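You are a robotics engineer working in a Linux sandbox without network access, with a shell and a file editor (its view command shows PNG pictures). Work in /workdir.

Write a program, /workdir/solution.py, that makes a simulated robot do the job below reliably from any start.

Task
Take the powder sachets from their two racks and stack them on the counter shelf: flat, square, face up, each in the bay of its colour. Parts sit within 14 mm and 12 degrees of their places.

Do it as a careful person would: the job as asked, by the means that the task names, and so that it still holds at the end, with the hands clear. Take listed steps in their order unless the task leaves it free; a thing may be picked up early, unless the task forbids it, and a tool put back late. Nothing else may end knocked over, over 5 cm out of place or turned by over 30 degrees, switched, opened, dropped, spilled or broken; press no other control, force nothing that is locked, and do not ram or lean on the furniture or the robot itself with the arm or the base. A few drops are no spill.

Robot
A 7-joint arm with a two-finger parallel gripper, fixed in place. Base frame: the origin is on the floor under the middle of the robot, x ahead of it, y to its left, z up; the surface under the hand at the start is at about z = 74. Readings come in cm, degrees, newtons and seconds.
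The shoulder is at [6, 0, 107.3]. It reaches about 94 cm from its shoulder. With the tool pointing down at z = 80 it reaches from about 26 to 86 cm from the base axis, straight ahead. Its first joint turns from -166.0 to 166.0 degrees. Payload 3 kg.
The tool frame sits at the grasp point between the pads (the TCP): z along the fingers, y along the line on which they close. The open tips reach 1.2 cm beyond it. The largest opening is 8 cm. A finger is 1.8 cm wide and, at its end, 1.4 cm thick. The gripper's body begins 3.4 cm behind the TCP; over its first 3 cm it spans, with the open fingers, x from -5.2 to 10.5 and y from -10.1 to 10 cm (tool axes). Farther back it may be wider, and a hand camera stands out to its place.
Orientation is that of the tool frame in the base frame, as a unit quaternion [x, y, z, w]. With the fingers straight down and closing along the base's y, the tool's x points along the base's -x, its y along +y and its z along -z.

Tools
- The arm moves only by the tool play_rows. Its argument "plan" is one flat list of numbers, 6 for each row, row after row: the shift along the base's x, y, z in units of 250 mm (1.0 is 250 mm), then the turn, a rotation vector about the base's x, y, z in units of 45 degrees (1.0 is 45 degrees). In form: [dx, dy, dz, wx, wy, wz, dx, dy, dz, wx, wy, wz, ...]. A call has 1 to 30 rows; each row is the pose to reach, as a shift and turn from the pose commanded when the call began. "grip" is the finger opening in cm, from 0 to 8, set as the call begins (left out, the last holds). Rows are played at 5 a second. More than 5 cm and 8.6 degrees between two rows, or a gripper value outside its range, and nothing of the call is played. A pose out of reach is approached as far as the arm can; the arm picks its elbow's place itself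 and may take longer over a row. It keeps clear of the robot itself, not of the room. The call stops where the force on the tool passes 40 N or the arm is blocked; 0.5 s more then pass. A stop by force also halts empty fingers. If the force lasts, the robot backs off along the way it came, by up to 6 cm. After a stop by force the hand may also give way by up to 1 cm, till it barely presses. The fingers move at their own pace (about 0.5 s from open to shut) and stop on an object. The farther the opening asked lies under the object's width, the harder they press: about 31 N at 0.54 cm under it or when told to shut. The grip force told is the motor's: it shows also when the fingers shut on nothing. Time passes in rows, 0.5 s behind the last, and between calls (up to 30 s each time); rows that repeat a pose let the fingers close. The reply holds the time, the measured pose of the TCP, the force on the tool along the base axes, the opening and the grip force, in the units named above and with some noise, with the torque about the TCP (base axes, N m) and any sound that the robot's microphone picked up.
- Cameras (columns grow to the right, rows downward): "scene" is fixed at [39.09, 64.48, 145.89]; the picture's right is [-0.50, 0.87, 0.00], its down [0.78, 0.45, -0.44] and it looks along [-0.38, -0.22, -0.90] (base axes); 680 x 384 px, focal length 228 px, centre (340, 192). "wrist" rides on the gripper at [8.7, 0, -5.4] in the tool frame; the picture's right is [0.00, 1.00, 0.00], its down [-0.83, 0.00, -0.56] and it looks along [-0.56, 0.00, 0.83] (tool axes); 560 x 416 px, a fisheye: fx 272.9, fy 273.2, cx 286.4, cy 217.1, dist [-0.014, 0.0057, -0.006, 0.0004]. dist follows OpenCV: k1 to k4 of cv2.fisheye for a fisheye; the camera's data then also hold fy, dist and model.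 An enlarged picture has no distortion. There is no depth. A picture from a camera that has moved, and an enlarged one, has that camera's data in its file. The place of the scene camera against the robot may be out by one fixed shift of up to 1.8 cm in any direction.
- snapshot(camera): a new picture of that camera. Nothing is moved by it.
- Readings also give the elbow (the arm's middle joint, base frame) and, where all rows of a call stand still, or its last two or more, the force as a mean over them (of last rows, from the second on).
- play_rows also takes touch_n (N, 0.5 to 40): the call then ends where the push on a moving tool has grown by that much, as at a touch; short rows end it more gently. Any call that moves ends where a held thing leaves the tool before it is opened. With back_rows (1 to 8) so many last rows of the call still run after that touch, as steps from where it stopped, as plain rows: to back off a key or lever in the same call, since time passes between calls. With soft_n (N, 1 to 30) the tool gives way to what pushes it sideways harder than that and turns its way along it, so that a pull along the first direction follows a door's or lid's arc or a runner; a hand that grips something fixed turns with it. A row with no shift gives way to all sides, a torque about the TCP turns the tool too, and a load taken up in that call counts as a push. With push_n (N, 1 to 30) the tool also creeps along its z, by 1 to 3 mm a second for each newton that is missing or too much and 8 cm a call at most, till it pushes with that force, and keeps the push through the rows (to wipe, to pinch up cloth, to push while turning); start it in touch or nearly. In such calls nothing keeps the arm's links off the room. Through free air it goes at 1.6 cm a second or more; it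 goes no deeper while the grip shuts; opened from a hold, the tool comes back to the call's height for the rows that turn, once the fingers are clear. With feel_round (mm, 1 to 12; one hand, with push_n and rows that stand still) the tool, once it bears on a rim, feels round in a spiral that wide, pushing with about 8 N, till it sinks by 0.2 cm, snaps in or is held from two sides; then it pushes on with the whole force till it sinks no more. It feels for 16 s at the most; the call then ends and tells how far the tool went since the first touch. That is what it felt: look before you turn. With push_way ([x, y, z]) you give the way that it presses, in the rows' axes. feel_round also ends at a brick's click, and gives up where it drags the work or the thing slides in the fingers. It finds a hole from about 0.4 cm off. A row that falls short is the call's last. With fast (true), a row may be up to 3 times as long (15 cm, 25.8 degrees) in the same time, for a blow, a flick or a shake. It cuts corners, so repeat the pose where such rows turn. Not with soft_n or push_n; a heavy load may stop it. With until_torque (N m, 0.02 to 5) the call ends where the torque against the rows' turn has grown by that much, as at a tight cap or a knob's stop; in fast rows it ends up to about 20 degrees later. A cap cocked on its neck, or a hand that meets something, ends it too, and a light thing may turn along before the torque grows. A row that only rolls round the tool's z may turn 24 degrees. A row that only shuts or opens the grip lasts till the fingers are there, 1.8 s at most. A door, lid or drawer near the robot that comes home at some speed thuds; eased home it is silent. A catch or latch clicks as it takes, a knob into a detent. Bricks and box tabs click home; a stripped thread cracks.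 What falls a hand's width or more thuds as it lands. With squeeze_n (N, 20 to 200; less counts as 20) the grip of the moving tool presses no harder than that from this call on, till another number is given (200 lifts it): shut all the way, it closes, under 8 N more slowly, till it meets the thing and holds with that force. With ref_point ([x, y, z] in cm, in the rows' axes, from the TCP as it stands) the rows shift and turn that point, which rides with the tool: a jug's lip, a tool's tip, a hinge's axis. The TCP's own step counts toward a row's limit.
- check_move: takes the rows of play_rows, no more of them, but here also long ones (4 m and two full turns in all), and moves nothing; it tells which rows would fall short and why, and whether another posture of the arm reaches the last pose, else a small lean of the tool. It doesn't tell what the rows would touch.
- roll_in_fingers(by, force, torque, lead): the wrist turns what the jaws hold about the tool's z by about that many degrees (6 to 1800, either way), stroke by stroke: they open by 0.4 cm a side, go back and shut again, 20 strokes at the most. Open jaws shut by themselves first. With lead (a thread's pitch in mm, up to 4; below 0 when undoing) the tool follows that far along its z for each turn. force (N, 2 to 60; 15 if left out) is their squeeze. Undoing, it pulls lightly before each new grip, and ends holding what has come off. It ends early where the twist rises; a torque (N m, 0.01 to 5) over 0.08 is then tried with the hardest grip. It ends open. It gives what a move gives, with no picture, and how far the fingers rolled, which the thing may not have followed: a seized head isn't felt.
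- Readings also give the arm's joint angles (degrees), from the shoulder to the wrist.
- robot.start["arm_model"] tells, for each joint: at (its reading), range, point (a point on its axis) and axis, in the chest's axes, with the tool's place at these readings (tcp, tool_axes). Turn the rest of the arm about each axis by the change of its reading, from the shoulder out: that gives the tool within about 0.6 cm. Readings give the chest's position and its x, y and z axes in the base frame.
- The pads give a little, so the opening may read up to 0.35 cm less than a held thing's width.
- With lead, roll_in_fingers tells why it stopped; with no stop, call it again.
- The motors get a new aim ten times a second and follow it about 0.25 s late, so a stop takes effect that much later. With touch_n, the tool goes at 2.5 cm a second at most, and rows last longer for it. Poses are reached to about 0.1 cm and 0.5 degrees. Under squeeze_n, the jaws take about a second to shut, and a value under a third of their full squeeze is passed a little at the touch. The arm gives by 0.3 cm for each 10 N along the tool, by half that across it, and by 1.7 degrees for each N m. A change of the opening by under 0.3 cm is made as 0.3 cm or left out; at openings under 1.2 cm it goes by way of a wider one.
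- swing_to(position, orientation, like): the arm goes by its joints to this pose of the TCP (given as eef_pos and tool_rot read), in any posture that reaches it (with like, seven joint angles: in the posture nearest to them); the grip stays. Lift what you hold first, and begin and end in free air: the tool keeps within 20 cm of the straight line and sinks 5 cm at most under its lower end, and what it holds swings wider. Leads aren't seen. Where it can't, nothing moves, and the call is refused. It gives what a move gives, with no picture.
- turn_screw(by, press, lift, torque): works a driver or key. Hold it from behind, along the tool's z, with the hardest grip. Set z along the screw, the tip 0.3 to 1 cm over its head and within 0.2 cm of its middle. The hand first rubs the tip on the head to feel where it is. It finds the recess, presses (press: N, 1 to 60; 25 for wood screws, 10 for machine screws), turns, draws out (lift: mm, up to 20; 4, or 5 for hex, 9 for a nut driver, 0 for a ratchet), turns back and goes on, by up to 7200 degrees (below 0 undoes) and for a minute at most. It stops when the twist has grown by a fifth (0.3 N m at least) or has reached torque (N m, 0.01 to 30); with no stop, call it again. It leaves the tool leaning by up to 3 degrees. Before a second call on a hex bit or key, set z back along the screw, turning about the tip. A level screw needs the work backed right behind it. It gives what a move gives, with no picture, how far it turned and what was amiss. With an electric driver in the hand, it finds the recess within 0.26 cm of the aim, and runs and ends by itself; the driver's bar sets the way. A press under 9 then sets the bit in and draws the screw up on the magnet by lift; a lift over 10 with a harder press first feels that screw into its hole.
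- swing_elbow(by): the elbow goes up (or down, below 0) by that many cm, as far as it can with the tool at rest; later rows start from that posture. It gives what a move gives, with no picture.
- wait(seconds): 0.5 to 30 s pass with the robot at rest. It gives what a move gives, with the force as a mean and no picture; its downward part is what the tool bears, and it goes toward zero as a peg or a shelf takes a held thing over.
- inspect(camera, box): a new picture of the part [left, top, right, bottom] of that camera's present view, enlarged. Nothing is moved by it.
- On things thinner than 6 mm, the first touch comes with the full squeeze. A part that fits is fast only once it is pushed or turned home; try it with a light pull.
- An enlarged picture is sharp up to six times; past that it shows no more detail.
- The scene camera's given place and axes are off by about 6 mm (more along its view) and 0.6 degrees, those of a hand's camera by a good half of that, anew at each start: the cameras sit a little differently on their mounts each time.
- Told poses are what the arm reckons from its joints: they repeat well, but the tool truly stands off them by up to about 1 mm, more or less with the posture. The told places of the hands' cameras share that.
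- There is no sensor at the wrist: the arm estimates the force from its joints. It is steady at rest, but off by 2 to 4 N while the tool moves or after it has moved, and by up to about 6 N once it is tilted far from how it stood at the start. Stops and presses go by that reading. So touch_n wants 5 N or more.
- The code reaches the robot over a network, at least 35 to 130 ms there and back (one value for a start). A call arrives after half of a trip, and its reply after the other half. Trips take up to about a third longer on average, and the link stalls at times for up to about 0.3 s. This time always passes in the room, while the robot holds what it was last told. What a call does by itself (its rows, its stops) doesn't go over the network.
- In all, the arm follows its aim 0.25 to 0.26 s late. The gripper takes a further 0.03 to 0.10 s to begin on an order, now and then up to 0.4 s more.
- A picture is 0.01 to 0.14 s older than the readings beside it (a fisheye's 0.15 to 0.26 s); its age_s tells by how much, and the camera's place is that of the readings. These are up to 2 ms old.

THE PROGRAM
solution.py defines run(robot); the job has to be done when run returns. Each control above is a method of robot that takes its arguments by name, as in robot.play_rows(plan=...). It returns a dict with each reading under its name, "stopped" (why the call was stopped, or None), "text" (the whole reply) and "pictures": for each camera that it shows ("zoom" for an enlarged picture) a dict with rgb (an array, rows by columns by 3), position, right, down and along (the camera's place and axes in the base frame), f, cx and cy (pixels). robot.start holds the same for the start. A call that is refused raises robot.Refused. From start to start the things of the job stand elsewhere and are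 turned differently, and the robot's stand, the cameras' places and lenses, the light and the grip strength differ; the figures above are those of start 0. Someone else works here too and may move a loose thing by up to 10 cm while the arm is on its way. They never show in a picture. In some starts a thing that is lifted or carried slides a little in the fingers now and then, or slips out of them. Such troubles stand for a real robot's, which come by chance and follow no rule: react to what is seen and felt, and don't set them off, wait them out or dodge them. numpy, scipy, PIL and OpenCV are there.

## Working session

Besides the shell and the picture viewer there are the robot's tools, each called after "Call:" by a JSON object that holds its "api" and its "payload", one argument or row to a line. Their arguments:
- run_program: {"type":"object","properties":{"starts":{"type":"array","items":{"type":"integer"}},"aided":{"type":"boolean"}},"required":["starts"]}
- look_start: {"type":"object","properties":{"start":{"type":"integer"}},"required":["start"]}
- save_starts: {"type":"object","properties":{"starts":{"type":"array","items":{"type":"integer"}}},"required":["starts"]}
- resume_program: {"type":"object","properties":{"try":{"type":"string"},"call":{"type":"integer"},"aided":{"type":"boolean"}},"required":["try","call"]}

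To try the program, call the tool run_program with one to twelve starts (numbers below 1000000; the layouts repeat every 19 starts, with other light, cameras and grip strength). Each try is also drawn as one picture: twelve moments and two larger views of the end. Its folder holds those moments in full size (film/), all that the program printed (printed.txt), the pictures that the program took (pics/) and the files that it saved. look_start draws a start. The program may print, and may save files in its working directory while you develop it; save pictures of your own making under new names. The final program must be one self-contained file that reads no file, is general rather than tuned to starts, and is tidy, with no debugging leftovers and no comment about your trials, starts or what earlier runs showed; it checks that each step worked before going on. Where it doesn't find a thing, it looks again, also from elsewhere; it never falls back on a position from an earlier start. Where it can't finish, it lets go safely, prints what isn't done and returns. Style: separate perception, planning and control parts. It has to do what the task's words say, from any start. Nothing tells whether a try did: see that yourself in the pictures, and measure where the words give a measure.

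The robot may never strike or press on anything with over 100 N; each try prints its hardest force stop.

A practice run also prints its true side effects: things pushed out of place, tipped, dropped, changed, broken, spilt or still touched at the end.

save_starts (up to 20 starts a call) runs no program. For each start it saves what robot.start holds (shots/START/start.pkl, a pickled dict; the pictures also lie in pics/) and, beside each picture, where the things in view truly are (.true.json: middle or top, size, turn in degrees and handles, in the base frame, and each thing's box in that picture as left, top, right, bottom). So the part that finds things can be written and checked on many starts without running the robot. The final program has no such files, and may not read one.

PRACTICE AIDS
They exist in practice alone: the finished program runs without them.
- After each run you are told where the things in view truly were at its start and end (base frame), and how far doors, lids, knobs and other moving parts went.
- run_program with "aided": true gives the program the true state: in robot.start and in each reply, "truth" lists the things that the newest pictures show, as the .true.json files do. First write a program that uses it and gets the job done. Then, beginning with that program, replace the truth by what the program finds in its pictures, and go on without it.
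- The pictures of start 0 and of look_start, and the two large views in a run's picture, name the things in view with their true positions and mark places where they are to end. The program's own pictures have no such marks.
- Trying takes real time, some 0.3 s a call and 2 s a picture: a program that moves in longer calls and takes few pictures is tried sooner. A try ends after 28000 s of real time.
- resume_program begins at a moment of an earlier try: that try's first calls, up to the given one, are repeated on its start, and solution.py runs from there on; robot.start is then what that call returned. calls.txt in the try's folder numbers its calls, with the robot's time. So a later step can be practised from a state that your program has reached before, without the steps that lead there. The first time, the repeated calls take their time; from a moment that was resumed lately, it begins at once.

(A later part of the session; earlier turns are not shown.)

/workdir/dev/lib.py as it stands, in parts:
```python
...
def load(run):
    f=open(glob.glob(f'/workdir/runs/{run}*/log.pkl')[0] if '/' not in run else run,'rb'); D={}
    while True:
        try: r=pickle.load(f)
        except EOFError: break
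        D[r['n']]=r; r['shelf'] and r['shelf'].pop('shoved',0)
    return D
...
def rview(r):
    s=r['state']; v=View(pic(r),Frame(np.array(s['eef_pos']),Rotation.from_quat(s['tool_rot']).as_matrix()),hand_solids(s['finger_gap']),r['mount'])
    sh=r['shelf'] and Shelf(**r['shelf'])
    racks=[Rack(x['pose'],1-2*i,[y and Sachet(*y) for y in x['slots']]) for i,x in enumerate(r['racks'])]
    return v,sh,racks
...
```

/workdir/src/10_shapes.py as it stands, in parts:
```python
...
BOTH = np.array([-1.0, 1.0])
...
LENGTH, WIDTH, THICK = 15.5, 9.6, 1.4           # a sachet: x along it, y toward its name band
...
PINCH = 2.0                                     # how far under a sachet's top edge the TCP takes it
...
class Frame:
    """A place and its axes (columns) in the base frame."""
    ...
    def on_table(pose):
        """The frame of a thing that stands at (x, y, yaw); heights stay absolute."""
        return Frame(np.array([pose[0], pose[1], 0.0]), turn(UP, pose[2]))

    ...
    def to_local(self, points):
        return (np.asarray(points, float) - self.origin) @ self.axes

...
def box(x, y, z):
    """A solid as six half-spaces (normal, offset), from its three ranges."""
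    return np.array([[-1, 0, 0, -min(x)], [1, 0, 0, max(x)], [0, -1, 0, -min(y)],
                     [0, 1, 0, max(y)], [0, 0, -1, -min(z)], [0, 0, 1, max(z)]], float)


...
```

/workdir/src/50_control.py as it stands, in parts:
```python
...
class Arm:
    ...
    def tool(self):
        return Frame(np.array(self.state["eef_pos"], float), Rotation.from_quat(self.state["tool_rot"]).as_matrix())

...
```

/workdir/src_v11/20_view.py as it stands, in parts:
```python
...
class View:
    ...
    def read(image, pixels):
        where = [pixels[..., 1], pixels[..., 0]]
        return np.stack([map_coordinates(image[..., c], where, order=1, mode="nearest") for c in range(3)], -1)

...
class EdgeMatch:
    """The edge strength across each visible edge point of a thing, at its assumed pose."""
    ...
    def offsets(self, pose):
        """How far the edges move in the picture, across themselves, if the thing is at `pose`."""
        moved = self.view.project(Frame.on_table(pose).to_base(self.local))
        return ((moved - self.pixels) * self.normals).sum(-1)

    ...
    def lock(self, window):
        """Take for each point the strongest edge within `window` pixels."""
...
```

```bash
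cd /workdir && grep -B7 -A3 "#45 " runs/069_start34/out.txt | cut -c1-210; echo; grep -B7 -A3 "#48 " runs/069_start35/out.txt | cut -c1-210; echo; grep -B3 -A2 "#166 " runs/069_start35/out.txt | cut -c1-210; echo;  grep -B3 -A2 "#328 " runs/069_start41/out.txt | cut -c1-210; cat dev/falls.py | head -30
```

```text
   #39 play_ 56.5 [26.45, 67.45, 82.1] F [0.8, -0.1, 0.8] g 1.66 0.1 q [72, 46, 2, 88, -2, 46, -63] 
   #40 play_ 58.1 [26.46, 67.46, 82.1] F [0.9, 0.0, 0.7] g 1.24 30.1 q [72, 46, 2, 88, -2, 46, -63] 
   #41 pic
   #42 play_ 60.7 [26.38, 67.41, 94.29] F [-0.7, 0.2, -1.5] g 1.24 29.8 q [70, 35, 3, 88, -2, 58, -63] 
   #43 play_ 63.7 [33.77, 46.7, 96.02] F [0.3, -2.0, 0.7] g 1.24 30.2 q [54, 10, 10, 122, -20, 55, -148] 
   #44 pic
best_fit the shelf 0.774 [40.79 39.47 44.82] [-0.08  0.01 -0.01]
   #45 play_ 65.5 [33.72, 46.64, 89.91] F [0.3, -1.0, 0.8] g 0.0 20.6 q [54, 16, 9, 124, -24, 48, -145] stopped in row 4: the held thing left the tool; the commanded pose is  heard: thud
   #46 play_ 67.1 [33.73, 46.65, 89.87] F [0.2, -0.6, 0.4] g 2.31 0.1 q [54, 16, 9, 124, -24, 47, -145] 
   #47 play_ 68.7 [33.68, 46.68, 96.07] F [-1.6, -1.8, -0.2] g 2.31 0.1 q [53, 10, 11, 123, -21, 55, -148] 
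   #48 swing 73.4 [32.33, 47.97, 101.53] F [-0.6, -0.7, 0.5] g 2.31 0.1 q [55, 4, 7, 123, -1, 54, 17] 

   #42 play_ 58.7 [28.33, 65.36, 82.05] F [0.8, -0.1, -1.0] g 1.73 0.1 q [69, 43, 2, 93, -2, 44, -70] 
   #43 play_ 60.1 [28.33, 65.36, 82.09] F [1.2, -0.3, 0.4] g 1.22 31.5 q [69, 43, 2, 93, -2, 44, -70] 
   #44 pic
   #45 play_ 62.6 [28.37, 65.34, 94.27] F [1.9, -0.7, -2.3] g 1.22 30.6 q [68, 32, 4, 92, -2, 56, -69] 
   #46 play_ 65.5 [37.1, 43.1, 96.05] F [1.6, 0.8, -1.7] g 1.22 30.9 q [50, 8, 8, 126, -21, 52, -153] 
   #47 pic
best_fit the shelf 0.736 [44.44 36.17 45.86] [0.11 0.2  0.52]
   #48 play_ 67.2 [37.12, 43.16, 90.77] F [0.4, 0.5, -0.8] g 0.0 23.3 q [54, 13, 4, 128, -24, 45, -151] stopped in row 4: the held thing left the tool; the commanded pose is  heard: thud
   #49 play_ 68.8 [37.14, 43.19, 90.73] F [0.7, 0.6, -0.8] g 2.3 0.0 q [54, 13, 4, 128, -24, 45, -151] 
   #50 play_ 70.1 [37.08, 43.17, 96.03] F [1.0, 1.2, -0.9] g 2.3 0.1 q [53, 7, 5, 126, -21, 52, -154] 
   #51 swing 74.7 [35.86, 44.51, 101.54] F [2.7, -0.4, -0.9] g 2.3 0.1 q [53, 2, 3, 125, 0, 53, 10] 

   #163 play_ 266.5 [32.79, 70.85, 82.05] F [1.7, -0.4, -0.5] g 1.24 30.3 q [67, 56, 3, 69, -3, 55, -71] 
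   #164 pic
   #165 play_ 268.9 [32.71, 70.88, 94.34] F [2.2, 1.1, -1.9] g 1.22 30.8 q [68, 46, 2, 68, -2, 66, -72] 
   #166 play_ 272.2 [45.74, 34.51, 96.01] F [3.4, -0.3, -1.9] g 0.0 21.6 q [42, 5, 2, 130, -22, 47, -165] stopped in row 14: the held thing left the tool; the commanded pose is
   #167 play_ 273.8 [45.73, 34.52, 96.01] F [3.4, -0.3, -1.5] g 2.3 0.1 q [42, 5, 2, 130, -22, 47, -165] 
   #168 swing 278.4 [44.33, 35.88, 101.55] F [1.3, 1.6, -2.5] g 2.3 0.0 q [41, 0, 2, 128, 0, 52, -2] 

   #325 play_ 553.7 [67.29, 24.3, 82.17] F [-1.6, 0.0, -0.3] g 1.22 42.9 q [23, 38, -1, 102, 1, 40, 63] 
   #326 pic
   #327 play_ 556.2 [67.2, 24.38, 94.25] F [-0.8, -4.0, -0.9] g 1.22 43.2 q [23, 27, -2, 101, 1, 53, 63] 
   #328 play_ 558.2 [48.87, 27.8, 94.35] F [-1.1, -1.9, 0.2] g 0.0 32.3 q [26, 4, 7, 134, -1, 42, 20] stopped in row 7: the held thing left the tool; the commanded pose is 
   #329 play_ 559.8 [48.88, 27.8, 94.35] F [-1.4, -2.0, -0.1] g 2.3 0.1 q [26, 4, 7, 134, -1, 42, 20] 
   #330 play_ 560.7 [48.88, 27.79, 96.0] F [-1.5, -1.2, -0.2] g 2.3 0.0 q [26, 2, 7, 134, -1, 44, 20] 
exec(open('/workdir/dev/lib.py').read())
import re,os
for d in sorted(glob.glob('/workdir/runs/0*_start*')):
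    if not os.path.exists(d+'/out.txt') or 'calibrate' not in open(d+'/out.txt').read() or d.split('/')[-1][:3]<sys.argv[1]: continue
    L=open(d+'/out.txt').read().split('\n'); F=None; cur=''; nt=0; ev=[]
    for i,l in enumerate(L):
        if l.startswith('calibrate'):
            p=[float(x) for x in re.search(r'\[(.*?)\]',l).group(1).split()]; F=Frame.on_table(p)
        if l.startswith('== transfer'): cur=l[16:].split(' drawn')[0]; nt+=1
        m=re.match(r'\s+#(\d+) (\w+) (\S+) \[(.*?)\] F .* g (\S+) (\S+) q',l)
        if m:
            g,f=float(m.group(5)),float(m.group(6)); held=0.5<g<1.6 and f>8
            if i and globals().get('was') and g<0.3:
                c=F.to_local(eval('['+m.group(4)+']'))
                if c[2]>92 or abs(c[1])<19: ev.append(f'#{m.group(1)} {m.group(2)} {cur} at {c.round(0)}')
                else: ev.append('lift')
            was=held
    print(d.split('/')[-1],nt,'; '.join(ev))
```

```bash
cd /workdir && export OMP_NUM_THREADS=1 OPENBLAS_NUM_THREADS=1; cat > dev/v12.py <<'EOF'
exec(open('/workdir/dev/lib.py').read())
# support at the true pose and at wrong poses, with a bleed correction
def sup(v,t,others,bleed,tol=1.0):
    m=EdgeMatch(v,t,others,np.zeros(3)); 
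    across=m.STEP*np.arange(-m.half,m.half+1); line=m.pixels[:,None]+across[:,None]*m.normals[:,None]
    g=np.gradient(v.read(v.log,line).sum(-1),axis=1); m.lock(2.5)
    idx=np.clip(np.rint(m.found/m.STEP).astype(int)+m.half,0,2*m.half); sg=np.sign(g[np.arange(len(g)),idx])
    e=(m.found-m.offsets(t.pose))*sg
    return [((m.weight>0)&(abs(e+b)<tol)).sum()/max(80,len(e)) for b in bleed], np.median(e[m.weight>0])
for s in (37,39,34,38,31,42):
    D=load(f'/workdir/runs/069_start{s}/log.pkl'); K=list(D); R={'shelf':[],'held':[],'rack':[]}
    for k,k2 in list(zip(K,K[1:]))[12:75]:
        r=D[k]; v,_,_=rview(r); _,sh,racks=rview(D[k2]); sh.counts=r['shelf']['counts']; t=Frame.on_table(sh.pose).to_local(v.tool.origin)
        if t[2]<90: continue
        held=0.5<r['state']['finger_gap']<1.5
        if held: v.hand=v.hand+[box(LENGTH/2*BOTH,.5*BOTH,(0,WIDTH-PINCH))]
        if abs(t[1])<19: a,b=sup(v,sh,racks,(0,.3,.5,.7)); R['held' if held else 'shelf'].append([*a,b])
        else: rk=racks[int(t[1]<0)]; a,b=sup(v,rk,[sh],(0,.3,.5,.7)); R['rack'].append([*a,b])
    for n,x in R.items(): print(s,n,len(x),'p10',np.percentile(x,10,0),'med',np.median(x,0))
EOF
python3 dev/v12.py
```

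```text
37 shelf 10 p10 [ 0.6   0.65  0.69  0.65 -0.52] med [ 0.65  0.7   0.72  0.72 -0.45]
37 held 32 p10 [ 0.41  0.45  0.44  0.43 -0.75] med [ 0.58  0.66  0.69  0.68 -0.49]
37 rack 10 p10 [ 0.65  0.68  0.65  0.56 -0.23] med [ 0.73  0.71  0.69  0.64 -0.12]
39 shelf 15 p10 [ 0.62  0.74  0.79  0.79 -0.66] med [ 0.69  0.78  0.82  0.86 -0.59]
39 held 15 p10 [ 0.63  0.77  0.81  0.81 -0.66] med [ 0.72  0.82  0.86  0.89 -0.58]
39 rack 17 p10 [ 0.62  0.62  0.6   0.59 -0.4 ] med [ 0.69  0.67  0.68  0.63 -0.13]
34 shelf 16 p10 [ 0.67  0.77  0.79  0.77 -0.55] med [ 0.79  0.85  0.88  0.88 -0.37]
34 held 12 p10 [ 0.78  0.87  0.89  0.88 -0.53] med [ 0.84  0.9   0.93  0.94 -0.46]
34 rack 19 p10 [ 0.69  0.68  0.65  0.6  -0.31] med [ 0.73  0.76  0.71  0.64 -0.09]
38 shelf 13 p10 [ 0.88  0.9   0.89  0.85 -0.31] med [ 0.97  0.98  0.97  0.96 -0.25]
38 held 14 p10 [ 0.87  0.89  0.85  0.78 -0.28] med [ 0.94  0.97  0.95  0.92 -0.2 ]
38 rack 19 p10 [ 0.7   0.64  0.6   0.52 -0.14] med [0.74 0.69 0.64 0.58 0.05]
31 shelf 15 p10 [ 0.72  0.75  0.75  0.71 -0.28] med [ 0.85  0.84  0.81  0.78 -0.2 ]
31 held 16 p10 [ 0.68  0.74  0.74  0.72 -0.27] med [ 0.81  0.82  0.82  0.79 -0.21]
31 rack 16 p10 [ 0.7   0.68  0.61  0.51 -0.17] med [ 0.77  0.74  0.67  0.6  -0.02]
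42 shelf 16 p10 [ 0.84  0.88  0.87  0.84 -0.44] med [ 0.87  0.94  0.96  0.95 -0.32]
42 held 16 p10 [ 0.84  0.91  0.88  0.83 -0.41] med [ 0.9   0.95  0.96  0.93 -0.3 ]
42 rack 15 p10 [ 0.65  0.64  0.6   0.54 -0.25] med [ 0.74  0.71  0.68  0.63 -0.12]
```

```bash
cd /workdir; ls; ls dev src; wc -l src/*; cat dev/build.sh; cat dev/ed.py
```

```text
MUJOCO_LOG.TXT
dev
pics
runs
shots
solution.py
src
src_v1
src_v10
src_v11
src_v2
src_v3
src_v4
src_v5
src_v6
src_v7
src_v8
src_v9
start0
dev:
acc.py
base.py
build.sh
cam.py
dg.sh
drops.py
e1.py
e2.py
e3.py
e4.py
e5.py
ed.py
f2.sh
fails.sh
falls.py
h1.py
h2.py
h3.py
h4.py
h5.py
h6.py
h7.py
harness.py
k1.py
k2.py
kin.py
last.sh
layouts.pkl
lib.py
mkres.py
mkset.py
mont.py
p1.py
p2.py
realdrops.pkl
res.sh
s1.py
s10.py
s2.py
s3.py
s4.py
s5.py
s6.py
s7.py
s8.py
s9.py
shelves.pkl
sim.py
sum.sh
v1.py
v10.py
v11.py
v12.py
v2.py
v3.py
v4.py
v5.py
v6.py
v7.py
v8.py
v9.py
w1.py
w2.py
w3.py
w4.py
x1.py
x2.py
x3.py
x4.py
x5.py
x6.py
y1.py
y10.py
y11.py
y12.py
y2.py
y3.py
y4.py
y5.py
y6.py
y7.py
y8.py
y9.py
z1.py
z2.py
z3.py
z4.py
z5.py
z6.py

src:
00_head.py
10_shapes.py
20_view.py
30_read.py
35_stray.py
40_plan.py
50_control.py
60_job.py
   18 src/00_head.py
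  286 src/10_shapes.py
  231 src/20_view.py
  127 src/30_read.py
  115 src/35_stray.py
  354 src/40_plan.py
   98 src/50_control.py
  471 src/60_job.py
 1700 total
#!/bin/sh
cd /workdir; cat src/*.py > solution.py; [ "$1" = final ] || cat dev/harness.py $1 >> solution.py; python3 -c "import solution"
class F:
    def __init__(s,n):
        import glob; s.p=glob.glob(f'/workdir/src/{n}*')[0] if n[0].isdigit() else n; s.t=open(s.p).read()
    def __enter__(s): return s
    def __exit__(s,e,*a):
        if not e: open(s.p,'w').write(s.t)
    def rep(s,a,b):
        assert s.t.count(a)==1,(s.t.count(a),a); s.t=s.t.replace(a,b)
    def cut(s,a,b,new=''):
        i=s.t.index(a); j=s.t.index(b,i); s.t=s.t[:i]+new+s.t[j:]
```

```bash
cd /workdir; cat src/00_head* src/10_shapes* src/20_view*
```

```text
"""Stack the powder sachets from their two racks in the bays of the counter shelf.

A sachet is wider than the gripper opens, so it is pinched by its faces at the
top edge, stood on its lower edge beside one wall of its bay, and then tipped
over with a finger under it until it lies face up.

Parts: shapes, perception, planning, control, the job.  Units: cm, degrees, N.
"""
from contextlib import suppress
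from dataclasses import dataclass, field, replace
from itertools import chain, islice, product, takewhile

import cv2
import numpy as np
from scipy.ndimage import map_coordinates, uniform_filter1d
from scipy.optimize import least_squares
from scipy.spatial.transform import Rotation

# =============================================================================
# Shapes
# =============================================================================

TABLE = 74.0
UP = np.array([0.0, 0.0, 1.0])
BOTH = np.array([-1.0, 1.0])
COLOURS = ("orange", "purple", "green")
SIDES = {1: "left", -1: "right"}

LENGTH, WIDTH, THICK = 15.5, 9.6, 1.4           # a sachet: x along it, y toward its name band
BEVEL = 2.3                                     # over which it thins out toward a short edge
BAND_HALF, BAND_NEAR, BAND_FAR = 6.8, 1.8, 4.15
LAYER = 1.45                                    # what each sachet adds to a stack

SLOTS, PITCH, SLOT_WIDTH = 9, 3.5, 1.7          # a rack: x runs along its slots' row
RACK_HALF, BLOCK_HALF = 16.3, 8.15
RACK_FLOOR, RACK_TOP = 74.5, 79.5
SACHET_TOP = RACK_FLOOR + WIDTH

BAYS, BAY_PITCH, WALL = 3, 12.0, 0.6            # the shelf: x runs from lip to back wall
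BAY_DEEP, BAY_WIDE = 8.6, 5.7                   # half the inside of a bay
SHELF_FLOOR, LIP_TOP, WALL_TOP, BACK_TOP = 74.8, 76.5, 84.3, 85.0
WALL_KNEE = 1.7                                 # where the dividers' slope ends
LABEL_HALF, LABEL_LOW, LABEL_HIGH = 4.5, 81.0, 84.0
BRINK = -21.8                                   # the counter's front edge, in the shelf's frame
STAND_HALF = (17.5, 22.5)                       # the plate under the robot, which is as high as the counter

PALM, WRIST, TIP = 3.4, 21.0, 1.2               # the hand's body and wrist behind, its tips beyond the TCP
FINGER_HALF, FINGER_THICK = 0.9, 1.4
PINCH = 2.0                                     # how far under a sachet's top edge the TCP takes it


def turn(axis, degrees):
    return Rotation.from_rotvec(np.radians(degrees) * np.asarray(axis, float)).as_matrix()


def wrap(degrees):
    return (degrees + 180.0) % 360.0 - 180.0


def angle_of(cosine):
    return np.degrees(np.arccos(np.clip(cosine, -1, 1)))


def apart(pose, other):
    """Whether two poses on the table (x, y, yaw) differ by more than the errors of seeing them."""
    return np.hypot(*(pose - other)[:2]) > 1.5 or abs(wrap(pose[2] - other[2])) > 4.0


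@dataclass
class Frame:
    """A place and its axes (columns) in the base frame."""
    origin: np.ndarray
    axes: np.ndarray

    @staticmethod
    def on_table(pose):
        """The frame of a thing that stands at (x, y, yaw); heights stay absolute."""
        return Frame(np.array([pose[0], pose[1], 0.0]), turn(UP, pose[2]))

    def to_base(self, points):
        return np.asarray(points, float) @ self.axes.T + self.origin

    def to_local(self, points):
        return (np.asarray(points, float) - self.origin) @ self.axes

    def place(self, solids):
        """Solids given in this frame, in the base frame."""
        normals = [solid[:, :3] @ self.axes.T for solid in solids]
        return [np.c_[normal, solid[:, 3] + normal @ self.origin] for normal, solid in zip(normals, solids)]

    def shifted(self, shift):
        return Frame(self.origin + shift, self.axes)

    def turn_to(self, other):
        return Rotation.from_matrix(other.axes @ self.axes.T).as_rotvec(degrees=True)

    def toward(self, other, share):
        """The frame at that share of the straight way to the other."""
        return Frame(self.origin + share * (other.origin - self.origin), turn(self.turn_to(other), share) @ self.axes)


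def slope_of(frame):
    """The angle by which a frame's z is off the vertical."""
    return angle_of(abs(frame.axes[2, 2]))


def box(x, y, z):
    """A solid as six half-spaces (normal, offset), from its three ranges."""
    return np.array([[-1, 0, 0, -min(x)], [1, 0, 0, max(x)], [0, -1, 0, -min(y)],
                     [0, 1, 0, max(y)], [0, 0, -1, -min(z)], [0, 0, 1, max(z)]], float)


def grid(*ranges):
    return np.stack(np.meshgrid(*ranges, indexing="ij"), -1)


def along_edges(edges, spacing):
    """Sample points on line segments, with the direction of the segment at each."""
    points, tangents = [], []
    for a, b in np.array(edges, float):
        length = np.linalg.norm(b - a)
        count = max(2, int(length / spacing))
        points.append(a + np.outer((np.arange(count) + 0.5) / count, b - a))
        tangents.append(np.tile((b - a) / length, (count, 1)))
    return np.vstack(points), np.vstack(tangents)


@dataclass
class Sachet:
    colour: str
    facing: int         # its printed face looks along (+1) or against (-1) the rack's x
    shift: float = 0.0  # along its slot


UNREAD = Sachet("unread", 0)


@dataclass
class Rack:
    pose: np.ndarray    # x, y, yaw
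    side: int           # left (+1) or right (-1) of the shelf
    slots: list = field(default_factory=lambda: [UNREAD] * SLOTS)
    drawn: float = 0.0  # how far the robot has drawn it in
    BRIGHT_TOPS, LEAST_OUTLINE = False, 0.4
    PERIOD = (PITCH, 0.0, 0.0)

    def __str__(self):
        return f"the {SIDES[self.side]} rack"

    def filled(self):
        return [slot for slot, sachet in enumerate(self.slots) if sachet]

    def known(self):
        return [slot for slot in self.filled() if self.slots[slot] is not UNREAD]

    @staticmethod
    def slot_x(slot):
        return (slot - (SLOTS - 1) / 2) * PITCH

    @staticmethod
    def tints():
        """The range of its colours' distances from the table's grey."""
        return 0.25, np.inf

    def blocks(self):
        sides = [self.slot_x(k) + s * SLOT_WIDTH / 2 for k in range(SLOTS) for s in (-1, 1)]
        return np.reshape([-RACK_HALF] + sides + [RACK_HALF], (-1, 2))

    def solids(self):
        solids = [box(x, (-BLOCK_HALF, BLOCK_HALF), (TABLE, RACK_TOP)) for x in self.blocks()]
        solids.append(box((-RACK_HALF, RACK_HALF), (-BLOCK_HALF, BLOCK_HALF), (TABLE, RACK_FLOOR)))
        return solids + [self.content(slot) for slot in self.filled()]

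    def content(self, slot):
        return box(self.slot_x(slot) + 0.5 * BOTH, LENGTH / 2 * BOTH, (RACK_FLOOR, SACHET_TOP))

    def patches(self, colour):
        """The solids that show that colour's hue, and how strongly."""
        wood = [(box(RACK_HALF * BOTH, BLOCK_HALF * BOTH, (TABLE, RACK_TOP)), 0.35 * (colour == "orange"))]
        return wood + [(self.content(slot), 0.5) for slot in self.filled() if self.slots[slot].colour == colour]

    def edges(self):
        y, z = BLOCK_HALF, RACK_TOP
        sides = [((x, -y, z), (x, y, z)) for x in self.blocks().ravel()]
        ends = [((a + 0.2, s * y, z), (b - 0.2, s * y, z)) for a, b in self.blocks() for s in (-1, 1)]
        feet = [((-RACK_HALF, s * y, TABLE), (RACK_HALF, s * y, TABLE)) for s in (-1, 1)]
        return along_edges(sides + ends + ends + feet, 0.8)

    def outline(self):
        corners = list(grid((-RACK_HALF, RACK_HALF), (-BLOCK_HALF, BLOCK_HALF), (TABLE, RACK_TOP)).reshape(-1, 3))
        corners += [(self.slot_x(k), s * LENGTH / 2, SACHET_TOP) for k in self.filled() for s in (-1, 1)]
        return np.array(corners)


@dataclass
class Shelf:
    pose: np.ndarray
    colours: list = field(default_factory=list)
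    counts: list = field(default_factory=lambda: [0] * BAYS)
    tops: list = field(default_factory=lambda: [np.zeros(3)] * BAYS)    # poses of the top sachets in their bays
    margin: float = 0.5                                                 # taken round a stack's sachets
    BRIGHT_TOPS, LEAST_OUTLINE = True, 0.15
    PERIOD = (0.0, BAY_PITCH, 0.0)

    def __str__(self):
        return "the shelf"

    @staticmethod
    def bay_y(bay):
        return (1 - bay) * BAY_PITCH

    def tints(self):
        return 0.06, np.inf if any(self.counts) else 0.3

    def level(self, bay):
        return SHELF_FLOOR + LAYER * self.counts[bay]

    def solids(self):
        deep, wide = BAY_DEEP + WALL, 1.5 * BAY_PITCH + WALL / 2
        solids = [box((-deep, deep), (-wide, wide), (TABLE, SHELF_FLOOR)),
                  box((-deep, -BAY_DEEP), (-wide, wide), (TABLE, LIP_TOP)),
                  box((BAY_DEEP, deep), (-wide, wide), (TABLE, BACK_TOP))]
        slope = np.array([LIP_TOP - WALL_TOP, 0, WALL_KNEE + BAY_DEEP])
        slope /= np.linalg.norm(slope)
        for y in BAY_PITCH * np.arange(-1.5, 2):
            divider = box((-BAY_DEEP, BAY_DEEP), (y - WALL / 2, y + WALL / 2), (TABLE, WALL_TOP))
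            solids.append(np.vstack([divider, np.append(slope, slope @ (WALL_KNEE, 0, WALL_TOP))]))
        return solids + [self.stack(bay) for bay in range(BAYS)]

    def stack(self, bay):
        x, y = (size / 2 + self.margin for size in (LENGTH, WIDTH))
        normal = np.array([THICK / 2, 0, BEVEL]) / np.hypot(THICK / 2, BEVEL)
        offset = normal @ (LENGTH / 2 - BEVEL + self.margin, 0, self.level(bay))
        bevels = [np.append(normal * (side, 1, 1), offset) for side in BOTH]
        return np.vstack([box(x * BOTH, self.bay_y(bay) + y * BOTH, (TABLE, self.level(bay))), *bevels])

    def patches(self, colour):
        """The solids that show that colour's hue, and how strongly."""
        bay = self.colours.index(colour)
        y, heights = self.bay_y(bay), (TABLE, self.level(bay))
        label = box((BAY_DEEP, BAY_DEEP + WALL), y + LABEL_HALF * BOTH, (LABEL_LOW, LABEL_HIGH))
        top, band = Frame.on_table(self.tops[bay] + (0, y, 0)).place(
            [box(LENGTH / 2 * BOTH, WIDTH / 2 * BOTH, heights), box(BAND_HALF * BOTH, (BAND_NEAR, BAND_FAR), heights)])
        return [(label, 1.0)] + ([(self.stack(bay), 0.45), (top, 0.7), (band, 0.1)] if self.counts[bay] else [])

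    def edges(self):
        """The rims of the walls' tops, each running with its top on the left."""
        deep, wide = BAY_DEEP + WALL, 1.5 * BAY_PITCH + WALL / 2
        edges = [((x, -s * wide, z), (x, s * wide, z)) for x, z, s in
                 ((-deep, LIP_TOP, -1), (-BAY_DEEP, LIP_TOP, 1), (BAY_DEEP, BACK_TOP, -1), (deep, BACK_TOP, 1))]
        for y in BAY_PITCH * np.arange(-1.5, 2):
            for s in (-1, 1):
                side = y - s * WALL / 2
                line = [(-BAY_DEEP, side, LIP_TOP), (WALL_KNEE, side, WALL_TOP), (BAY_DEEP, side, WALL_TOP)][::s]
                edges += [line[:2], line[1:]]
        return along_edges(edges, 0.7)

    def outline(self):
        deep, wide = BAY_DEEP + WALL, 1.5 * BAY_PITCH + WALL / 2
        profile = ((-deep, TABLE), (-deep, LIP_TOP), (WALL_KNEE, WALL_TOP), (deep, BACK_TOP), (deep, TABLE))
        return np.array([(x, y, z) for x, z in profile for y in (-wide, wide)])


@dataclass
class Beyond:
    """Room behind the shelf or outside a rack, where other things may stand."""
    pose: np.ndarray
    solid: np.ndarray

    @staticmethod
    def all_round(shelf, racks):
        slope = np.array([-0.77, 0.0, 0.64])
        behind = np.vstack([box((0, 60), 60 * BOTH, (TABLE, 101)), np.append(slope, slope @ (14, 0, TABLE))])
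        outside = [Beyond(rack.pose, box(40 * BOTH, (12 * rack.side, 60 * rack.side), (TABLE, 98))) for rack in racks]
        return [Beyond(shelf.pose, behind), *outside]

    def solids(self):
        return [self.solid]

    @staticmethod
    def patches(colour):
        return []


@dataclass
class Hold:
    """How a sachet sits in the fingers."""
    face: int               # its printed face looks along (+1) or against (-1) the tool's y
    span: float = WIDTH     # from the held edge to the far one
    depth: float = PINCH    # of the TCP under the held edge
    offset: float = 0.0     # of its middle along the tool's x
    doubt: float = 0.0      # by how much the depth may be greater


def solids_of(things):
    return [solid for thing in things for solid in Frame.on_table(thing.pose).place(thing.solids())]


def hand_solids(opening):
    """The hand as its own camera sees it, in the tool frame."""
    fingers = [box((-1.3, 1.3), (s * (opening / 2 - 0.2), s * (opening / 2 + 3.0)), (-4, TIP + 0.2)) for s in (-1, 1)]
    return fingers + [box((-3.2, 3.2), (-11, 11), (-12, -PALM + 0.3))]


# =============================================================================
# Perception
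# =============================================================================

SURE = 0.55     # the support from which a fitted pose is believed


def first_hit(eye, points, solids):
    """The share of the way from the eye to each of the points that is free of the convex solids."""
    rays = points - eye
    free = np.ones(rays.shape[:-1])
    for solid in solids:
        room = solid[:, 3] - 0.04 - solid[:, :3] @ eye
        rate = rays @ solid[:, :3].T
        rate[np.abs(rate) < 1e-9] = 1e-9
        cut = room / rate
        enter = np.where(rate < 0, cut, 0).max(-1).clip(0)
        free = np.where(enter < np.where(rate > 0, cut, 1).min(-1), np.minimum(free, enter), free)
    return free


class View:
    """A picture of the hand camera.  `mount` is the camera's error: turn (rad) and shift."""

    def __init__(self, picture, tool, hand, mount):
        self.rgb = np.asarray(picture["rgb"], np.float32)
        self.log = np.log(cv2.GaussianBlur(self.rgb, (0, 0), 0.8) + 12.0)
        self.focal = np.array([picture["f"], picture.get("fy", picture["f"])])
        self.centre = np.array([picture["cx"], picture["cy"]])
        self.dist = picture["dist"]
        self.told = Frame(np.array(picture["position"], float),
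                          np.array([picture["right"], picture["down"], picture["along"]], float).T)
        self.tool, self.hand = tool, hand
        chroma = -np.diff(self.log, axis=-1)
        plain = chroma[(np.abs(chroma - (0.06, 0.15)) < 0.25).all(-1) & (self.rgb.min(-1) > 40)]
        self.grey = np.percentile(plain, 25, axis=0) if len(plain) > 1000 else np.array([0.05, 0.1])
        self.remount(mount)

    def remount(self, mount):
        self.camera = Frame(self.told.to_base(mount[3:]), self.told.axes @ Rotation.from_rotvec(mount[:3]).as_matrix())

    def project(self, points):
        local = self.camera.to_local(points)
        radius = np.hypot(local[..., 0], local[..., 1]) + 1e-9
        angle = np.arctan2(radius, local[..., 2])
        bent = angle * np.polyval([*self.dist[::-1], 1.0], np.minimum(angle, 1.3) ** 2)
        return self.centre + self.focal * local[..., :2] * (bent / radius)[..., None]

    def sees(self, points, things=()):
        """Which points are inside the picture and not behind the hand or one of the things."""
        pixels = self.project(points)
        seen = (pixels > 3).all(-1) & (pixels < np.array(self.rgb.shape[1::-1]) - 4).all(-1)
        seen &= np.linalg.norm((pixels - self.centre) / self.focal, axis=-1) < 1.0
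        seen[seen] = first_hit(self.camera.origin, points[seen], self.tool.place(self.hand) + solids_of(things)) == 1
        return seen

    @staticmethod
    def read(image, pixels):
        where = [pixels[..., 1], pixels[..., 0]]
        return np.stack([map_coordinates(image[..., c], where, order=1, mode="nearest") for c in range(3)], -1)

    def colours(self, points):
        """Brightness (a logarithm) and chroma (red to green, green to blue, against grey) at the points."""
        log = self.read(self.log, self.project(points))
        return log.max(-1), -np.diff(log, axis=-1) - self.grey


class EdgeMatch:
    """The edge strength across each visible edge point of a thing, at its assumed pose."""
    STEP = 0.5

    def __init__(self, view, thing, others, reach):
        frame = Frame.on_table(thing.pose)
        local, tangents = thing.edges()
        seen = view.sees(frame.to_base(local), [thing, *others])
        self.view, self.local = view, local[seen]
        points = frame.to_base(self.local)
        self.pixels = view.project(points)
        along = view.project(frame.to_base(self.local + 0.05 * tangents[seen])) - self.pixels
        along /= np.linalg.norm(along, axis=1, keepdims=True) + 1e-9
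        self.normals = along[:, ::-1] * (1, -1)
        self.slopes = np.stack([(self.offsets(thing.pose + step) / 0.02) for step in 0.02 * np.eye(3)], -1)
        span = np.abs(self.slopes) @ reach
        self.half = int((min(span.max(initial=0), 60) + 6) / self.STEP)
        across = self.STEP * np.arange(-self.half, self.half + 1)
        line = self.pixels[:, None] + across[:, None] * self.normals[:, None]
        colour = np.mean([view.read(view.log, line + k * along[:, None]) for k in (-2, 0, 2)], 0)
        gradient = np.gradient(colour, self.STEP, axis=1)
        self.strength = np.linalg.norm(gradient, axis=-1)
        if thing.BRIGHT_TOPS:
            self.strength *= gradient.sum(-1) > -0.3 * self.strength

    def offsets(self, pose):
        """How far the edges move in the picture, across themselves, if the thing is at `pose`."""
        moved = self.view.project(Frame.on_table(pose).to_base(self.local))
        return ((moved - self.pixels) * self.normals).sum(-1)

    def best_shift(self, reach):
        """The change of pose, within reach, that lays the most edges onto edges of the picture."""
        capped = self.strength / (self.strength + 0.06)
        sharp = capped - uniform_filter1d(capped, 17, axis=1)
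        shifts = grid(*[np.arange(-r, r + 1e-6, s) for r, s in zip(reach, (0.15, 0.15, 0.6))]).reshape(-1, 3)
        score = np.zeros(len(shifts))
        for profile, slope in zip(sharp, self.slopes):
            index = np.rint(shifts @ slope / self.STEP).astype(int) + self.half
            score += profile[np.clip(index, 0, 2 * self.half)]
        return shifts[score.argmax()]

    def lock(self, window):
        """Take for each point the strongest edge within `window` pixels."""
        width = int(window / self.STEP)
        part = self.strength[:, self.half - width:self.half + width + 1]
        best = part.argmax(1)
        inner = np.clip(best, 1, 2 * width - 1)
        left, peak, right = (part[np.arange(len(part)), inner + k] for k in (-1, 0, 1))
        fine = 0.5 * (right - left) / np.maximum(2 * peak - left - right, 1e-6)
        self.found = (inner - width + np.clip(fine, -1, 1)) * self.STEP
        self.weight = (best == inner) * (peak > 0.02) * peak / (peak + 0.05)
        return self

    def misfit(self, pose):
        return self.weight * (self.offsets(pose) - self.found)

    def support(self, pose):
        """The share of the edge points that have an edge of the picture right under them."""
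        hits = (self.weight > 0) & (np.abs(self.offsets(pose) - self.found) < 1.0)
        return hits.sum() / max(len(hits), 80)


def fit_edges(view, thing, others):
    """Move the thing's pose onto its edges in the picture; gives the support for the new pose."""
    reach = (1.5, 1.5, 4.2)
    thing.pose = thing.pose + EdgeMatch(view, thing, others, reach).best_shift(reach)
    for window in (3.0, 2.5):
        match, prior = EdgeMatch(view, thing, others, np.zeros(3)).lock(window), thing.pose
        thing.pose = least_squares(lambda pose: np.append(match.misfit(pose), pose - prior), prior,
                                   loss="cauchy", f_scale=0.4, diff_step=1e-6).x
    return match.support(thing.pose)


def calibrate(views, shelf):
    """Find the hand camera's mounting error, and the shelf's pose, from views all round it."""
    spread = np.array([0.006] * 3 + [0.3] * 3)
    guess = np.append(np.zeros(6), shelf.pose)

    def misfit(values):
        for view in views:
            view.remount(values[:6])
        return np.concatenate([match.misfit(values[6:]) for match in matches] + [values[:6] / spread])

    for reach, window in ((1.5, 5.5), (0.9, 5.5), (0.6, 4.0), (0, 4.0), (0, 2.5), (0, 2.5)):
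        matches = []
        for view in views:
            shelf.pose = guess[6:]
            if reach:
                within = reach * np.array([1.0, 1.0, 2.0])
                shelf.pose = shelf.pose + EdgeMatch(view, shelf, (), within).best_shift(within)
            matches.append(EdgeMatch(view, shelf, (), np.zeros(3)).lock(window))
        guess = least_squares(misfit, guess, loss="soft_l1", f_scale=0.4, x_scale=np.append(spread, (1, 1, 3))).x
        misfit(guess)
    shelf.pose = guess[6:]
    return guess[:6], min(match.support(shelf.pose) for match in matches)


def silhouette(view, thing):
    """The thing's outline, cast from the camera onto the level of the racks' tops."""
    rays = Frame.on_table(thing.pose).to_base(thing.outline()) - view.camera.origin
    cast = view.camera.origin + rays * (RACK_TOP - view.camera.origin[2]) / rays[:, 2:]
    return cv2.convexHull(cast[:, :2].astype(np.float32))[:, 0]


def outline_matches(view, thing, others, radius, yaws):
    """Poses near the thing's at which its outline encloses tint and is ringed by grey, best first."""
    cell, span = 0.5, 30.0
    steps = np.arange(-radius - span, radius + span + cell / 2, cell)
    points = grid(thing.pose[0] + steps, thing.pose[1] + steps, [RACK_TOP])[:, :, 0]
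    tint = np.linalg.norm(view.colours(points)[1], axis=-1)
    least, most = thing.tints()
    evidence = np.clip(np.minimum(2 * (tint / least - 1), 4 * (1 - tint / most)), -1, 1) * view.sees(points)
    evidence = np.ascontiguousarray(evidence.T, np.float32)
    for other in others:
        cv2.fillConvexPoly(evidence, np.int32(np.rint((silhouette(view, other) - points[0, 0, :2]) / cell)), 0.0)
    found = []
    for yaw in yaws:
        inside = np.zeros((int(2 * span / cell) + 1,) * 2, np.float32)
        outline = silhouette(view, replace(thing, pose=np.append(thing.pose[:2], yaw)))
        cv2.fillConvexPoly(inside, np.int32(np.rint((outline - thing.pose[:2] + span) / cell)), 1.0)
        ring = cv2.dilate(inside, np.ones((7, 7))) - inside
        score = cv2.matchTemplate(evidence, inside / inside.sum() - 0.5 * ring / ring.sum(), cv2.TM_CCORR)
        for _ in range(3):
            _, best, _, where = cv2.minMaxLoc(score)
            found.append((best, np.append(thing.pose[:2] + np.array(where) * cell - radius, yaw)))
            cv2.circle(score, where, int(12 / cell), -9.0, -1)
    return sorted(found, key=lambda match: -match[0])


def best_fit(view, thing, others, poses):
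    """Fit the thing's edges from each of the poses; gives the support and pose of the fit whose outline matches too."""
    found = [(0.0, 0.0, thing.pose)]
    for pose in poses:
        guess = replace(thing, pose=pose)
        support = fit_edges(view, guess, others)
        outline = outline_matches(view, guess, others, 0.0, guess.pose[2:])[0][0]
        if outline > thing.LEAST_OUTLINE:
            found.append((support + outline, support, guess.pose))
    return max(found, key=lambda match: match[0])[1:]


def search(view, thing, others, radius, swing):
    """Look for the thing within `radius` and `swing` of its pose; gives the support and the pose found."""
    seeds, poses = [], []
    for score, pose in outline_matches(view, thing, others, radius, thing.pose[2] + np.arange(-swing, swing + 1, 5.0)):
        if score > 0.3 and all(np.hypot(*(pose - old)[:2]) > 8 or abs(pose[2] - old[2]) > 20 for old in seeds):
            seeds.append(pose)
    for pose in seeds[:4]:
        for near in (6.0, 2.0):
            yaws = pose[2] + near * np.arange(-2, 2.1, 0.4)
            pose = outline_matches(view, replace(thing, pose=pose), others, near, yaws)[0][1]
        poses += [pose + k * turn(UP, pose[2]) @ thing.PERIOD for k in (-1, 0, 1)]
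    return best_fit(view, thing, others, poses)


def track(view, thing, others):
    """The pose of a thing that was seen before, or None if the view doesn't show it plainly."""
    outlined = outline_matches(view, thing, others, 11.0, thing.pose[2:])[0][1]
    support, pose = best_fit(view, thing, others, [thing.pose, outlined])
    if support < SURE or apart(pose, thing.pose):
        support, pose = search(view, thing, others, 13.0, 35.0)
    return pose if support > SURE else None
```

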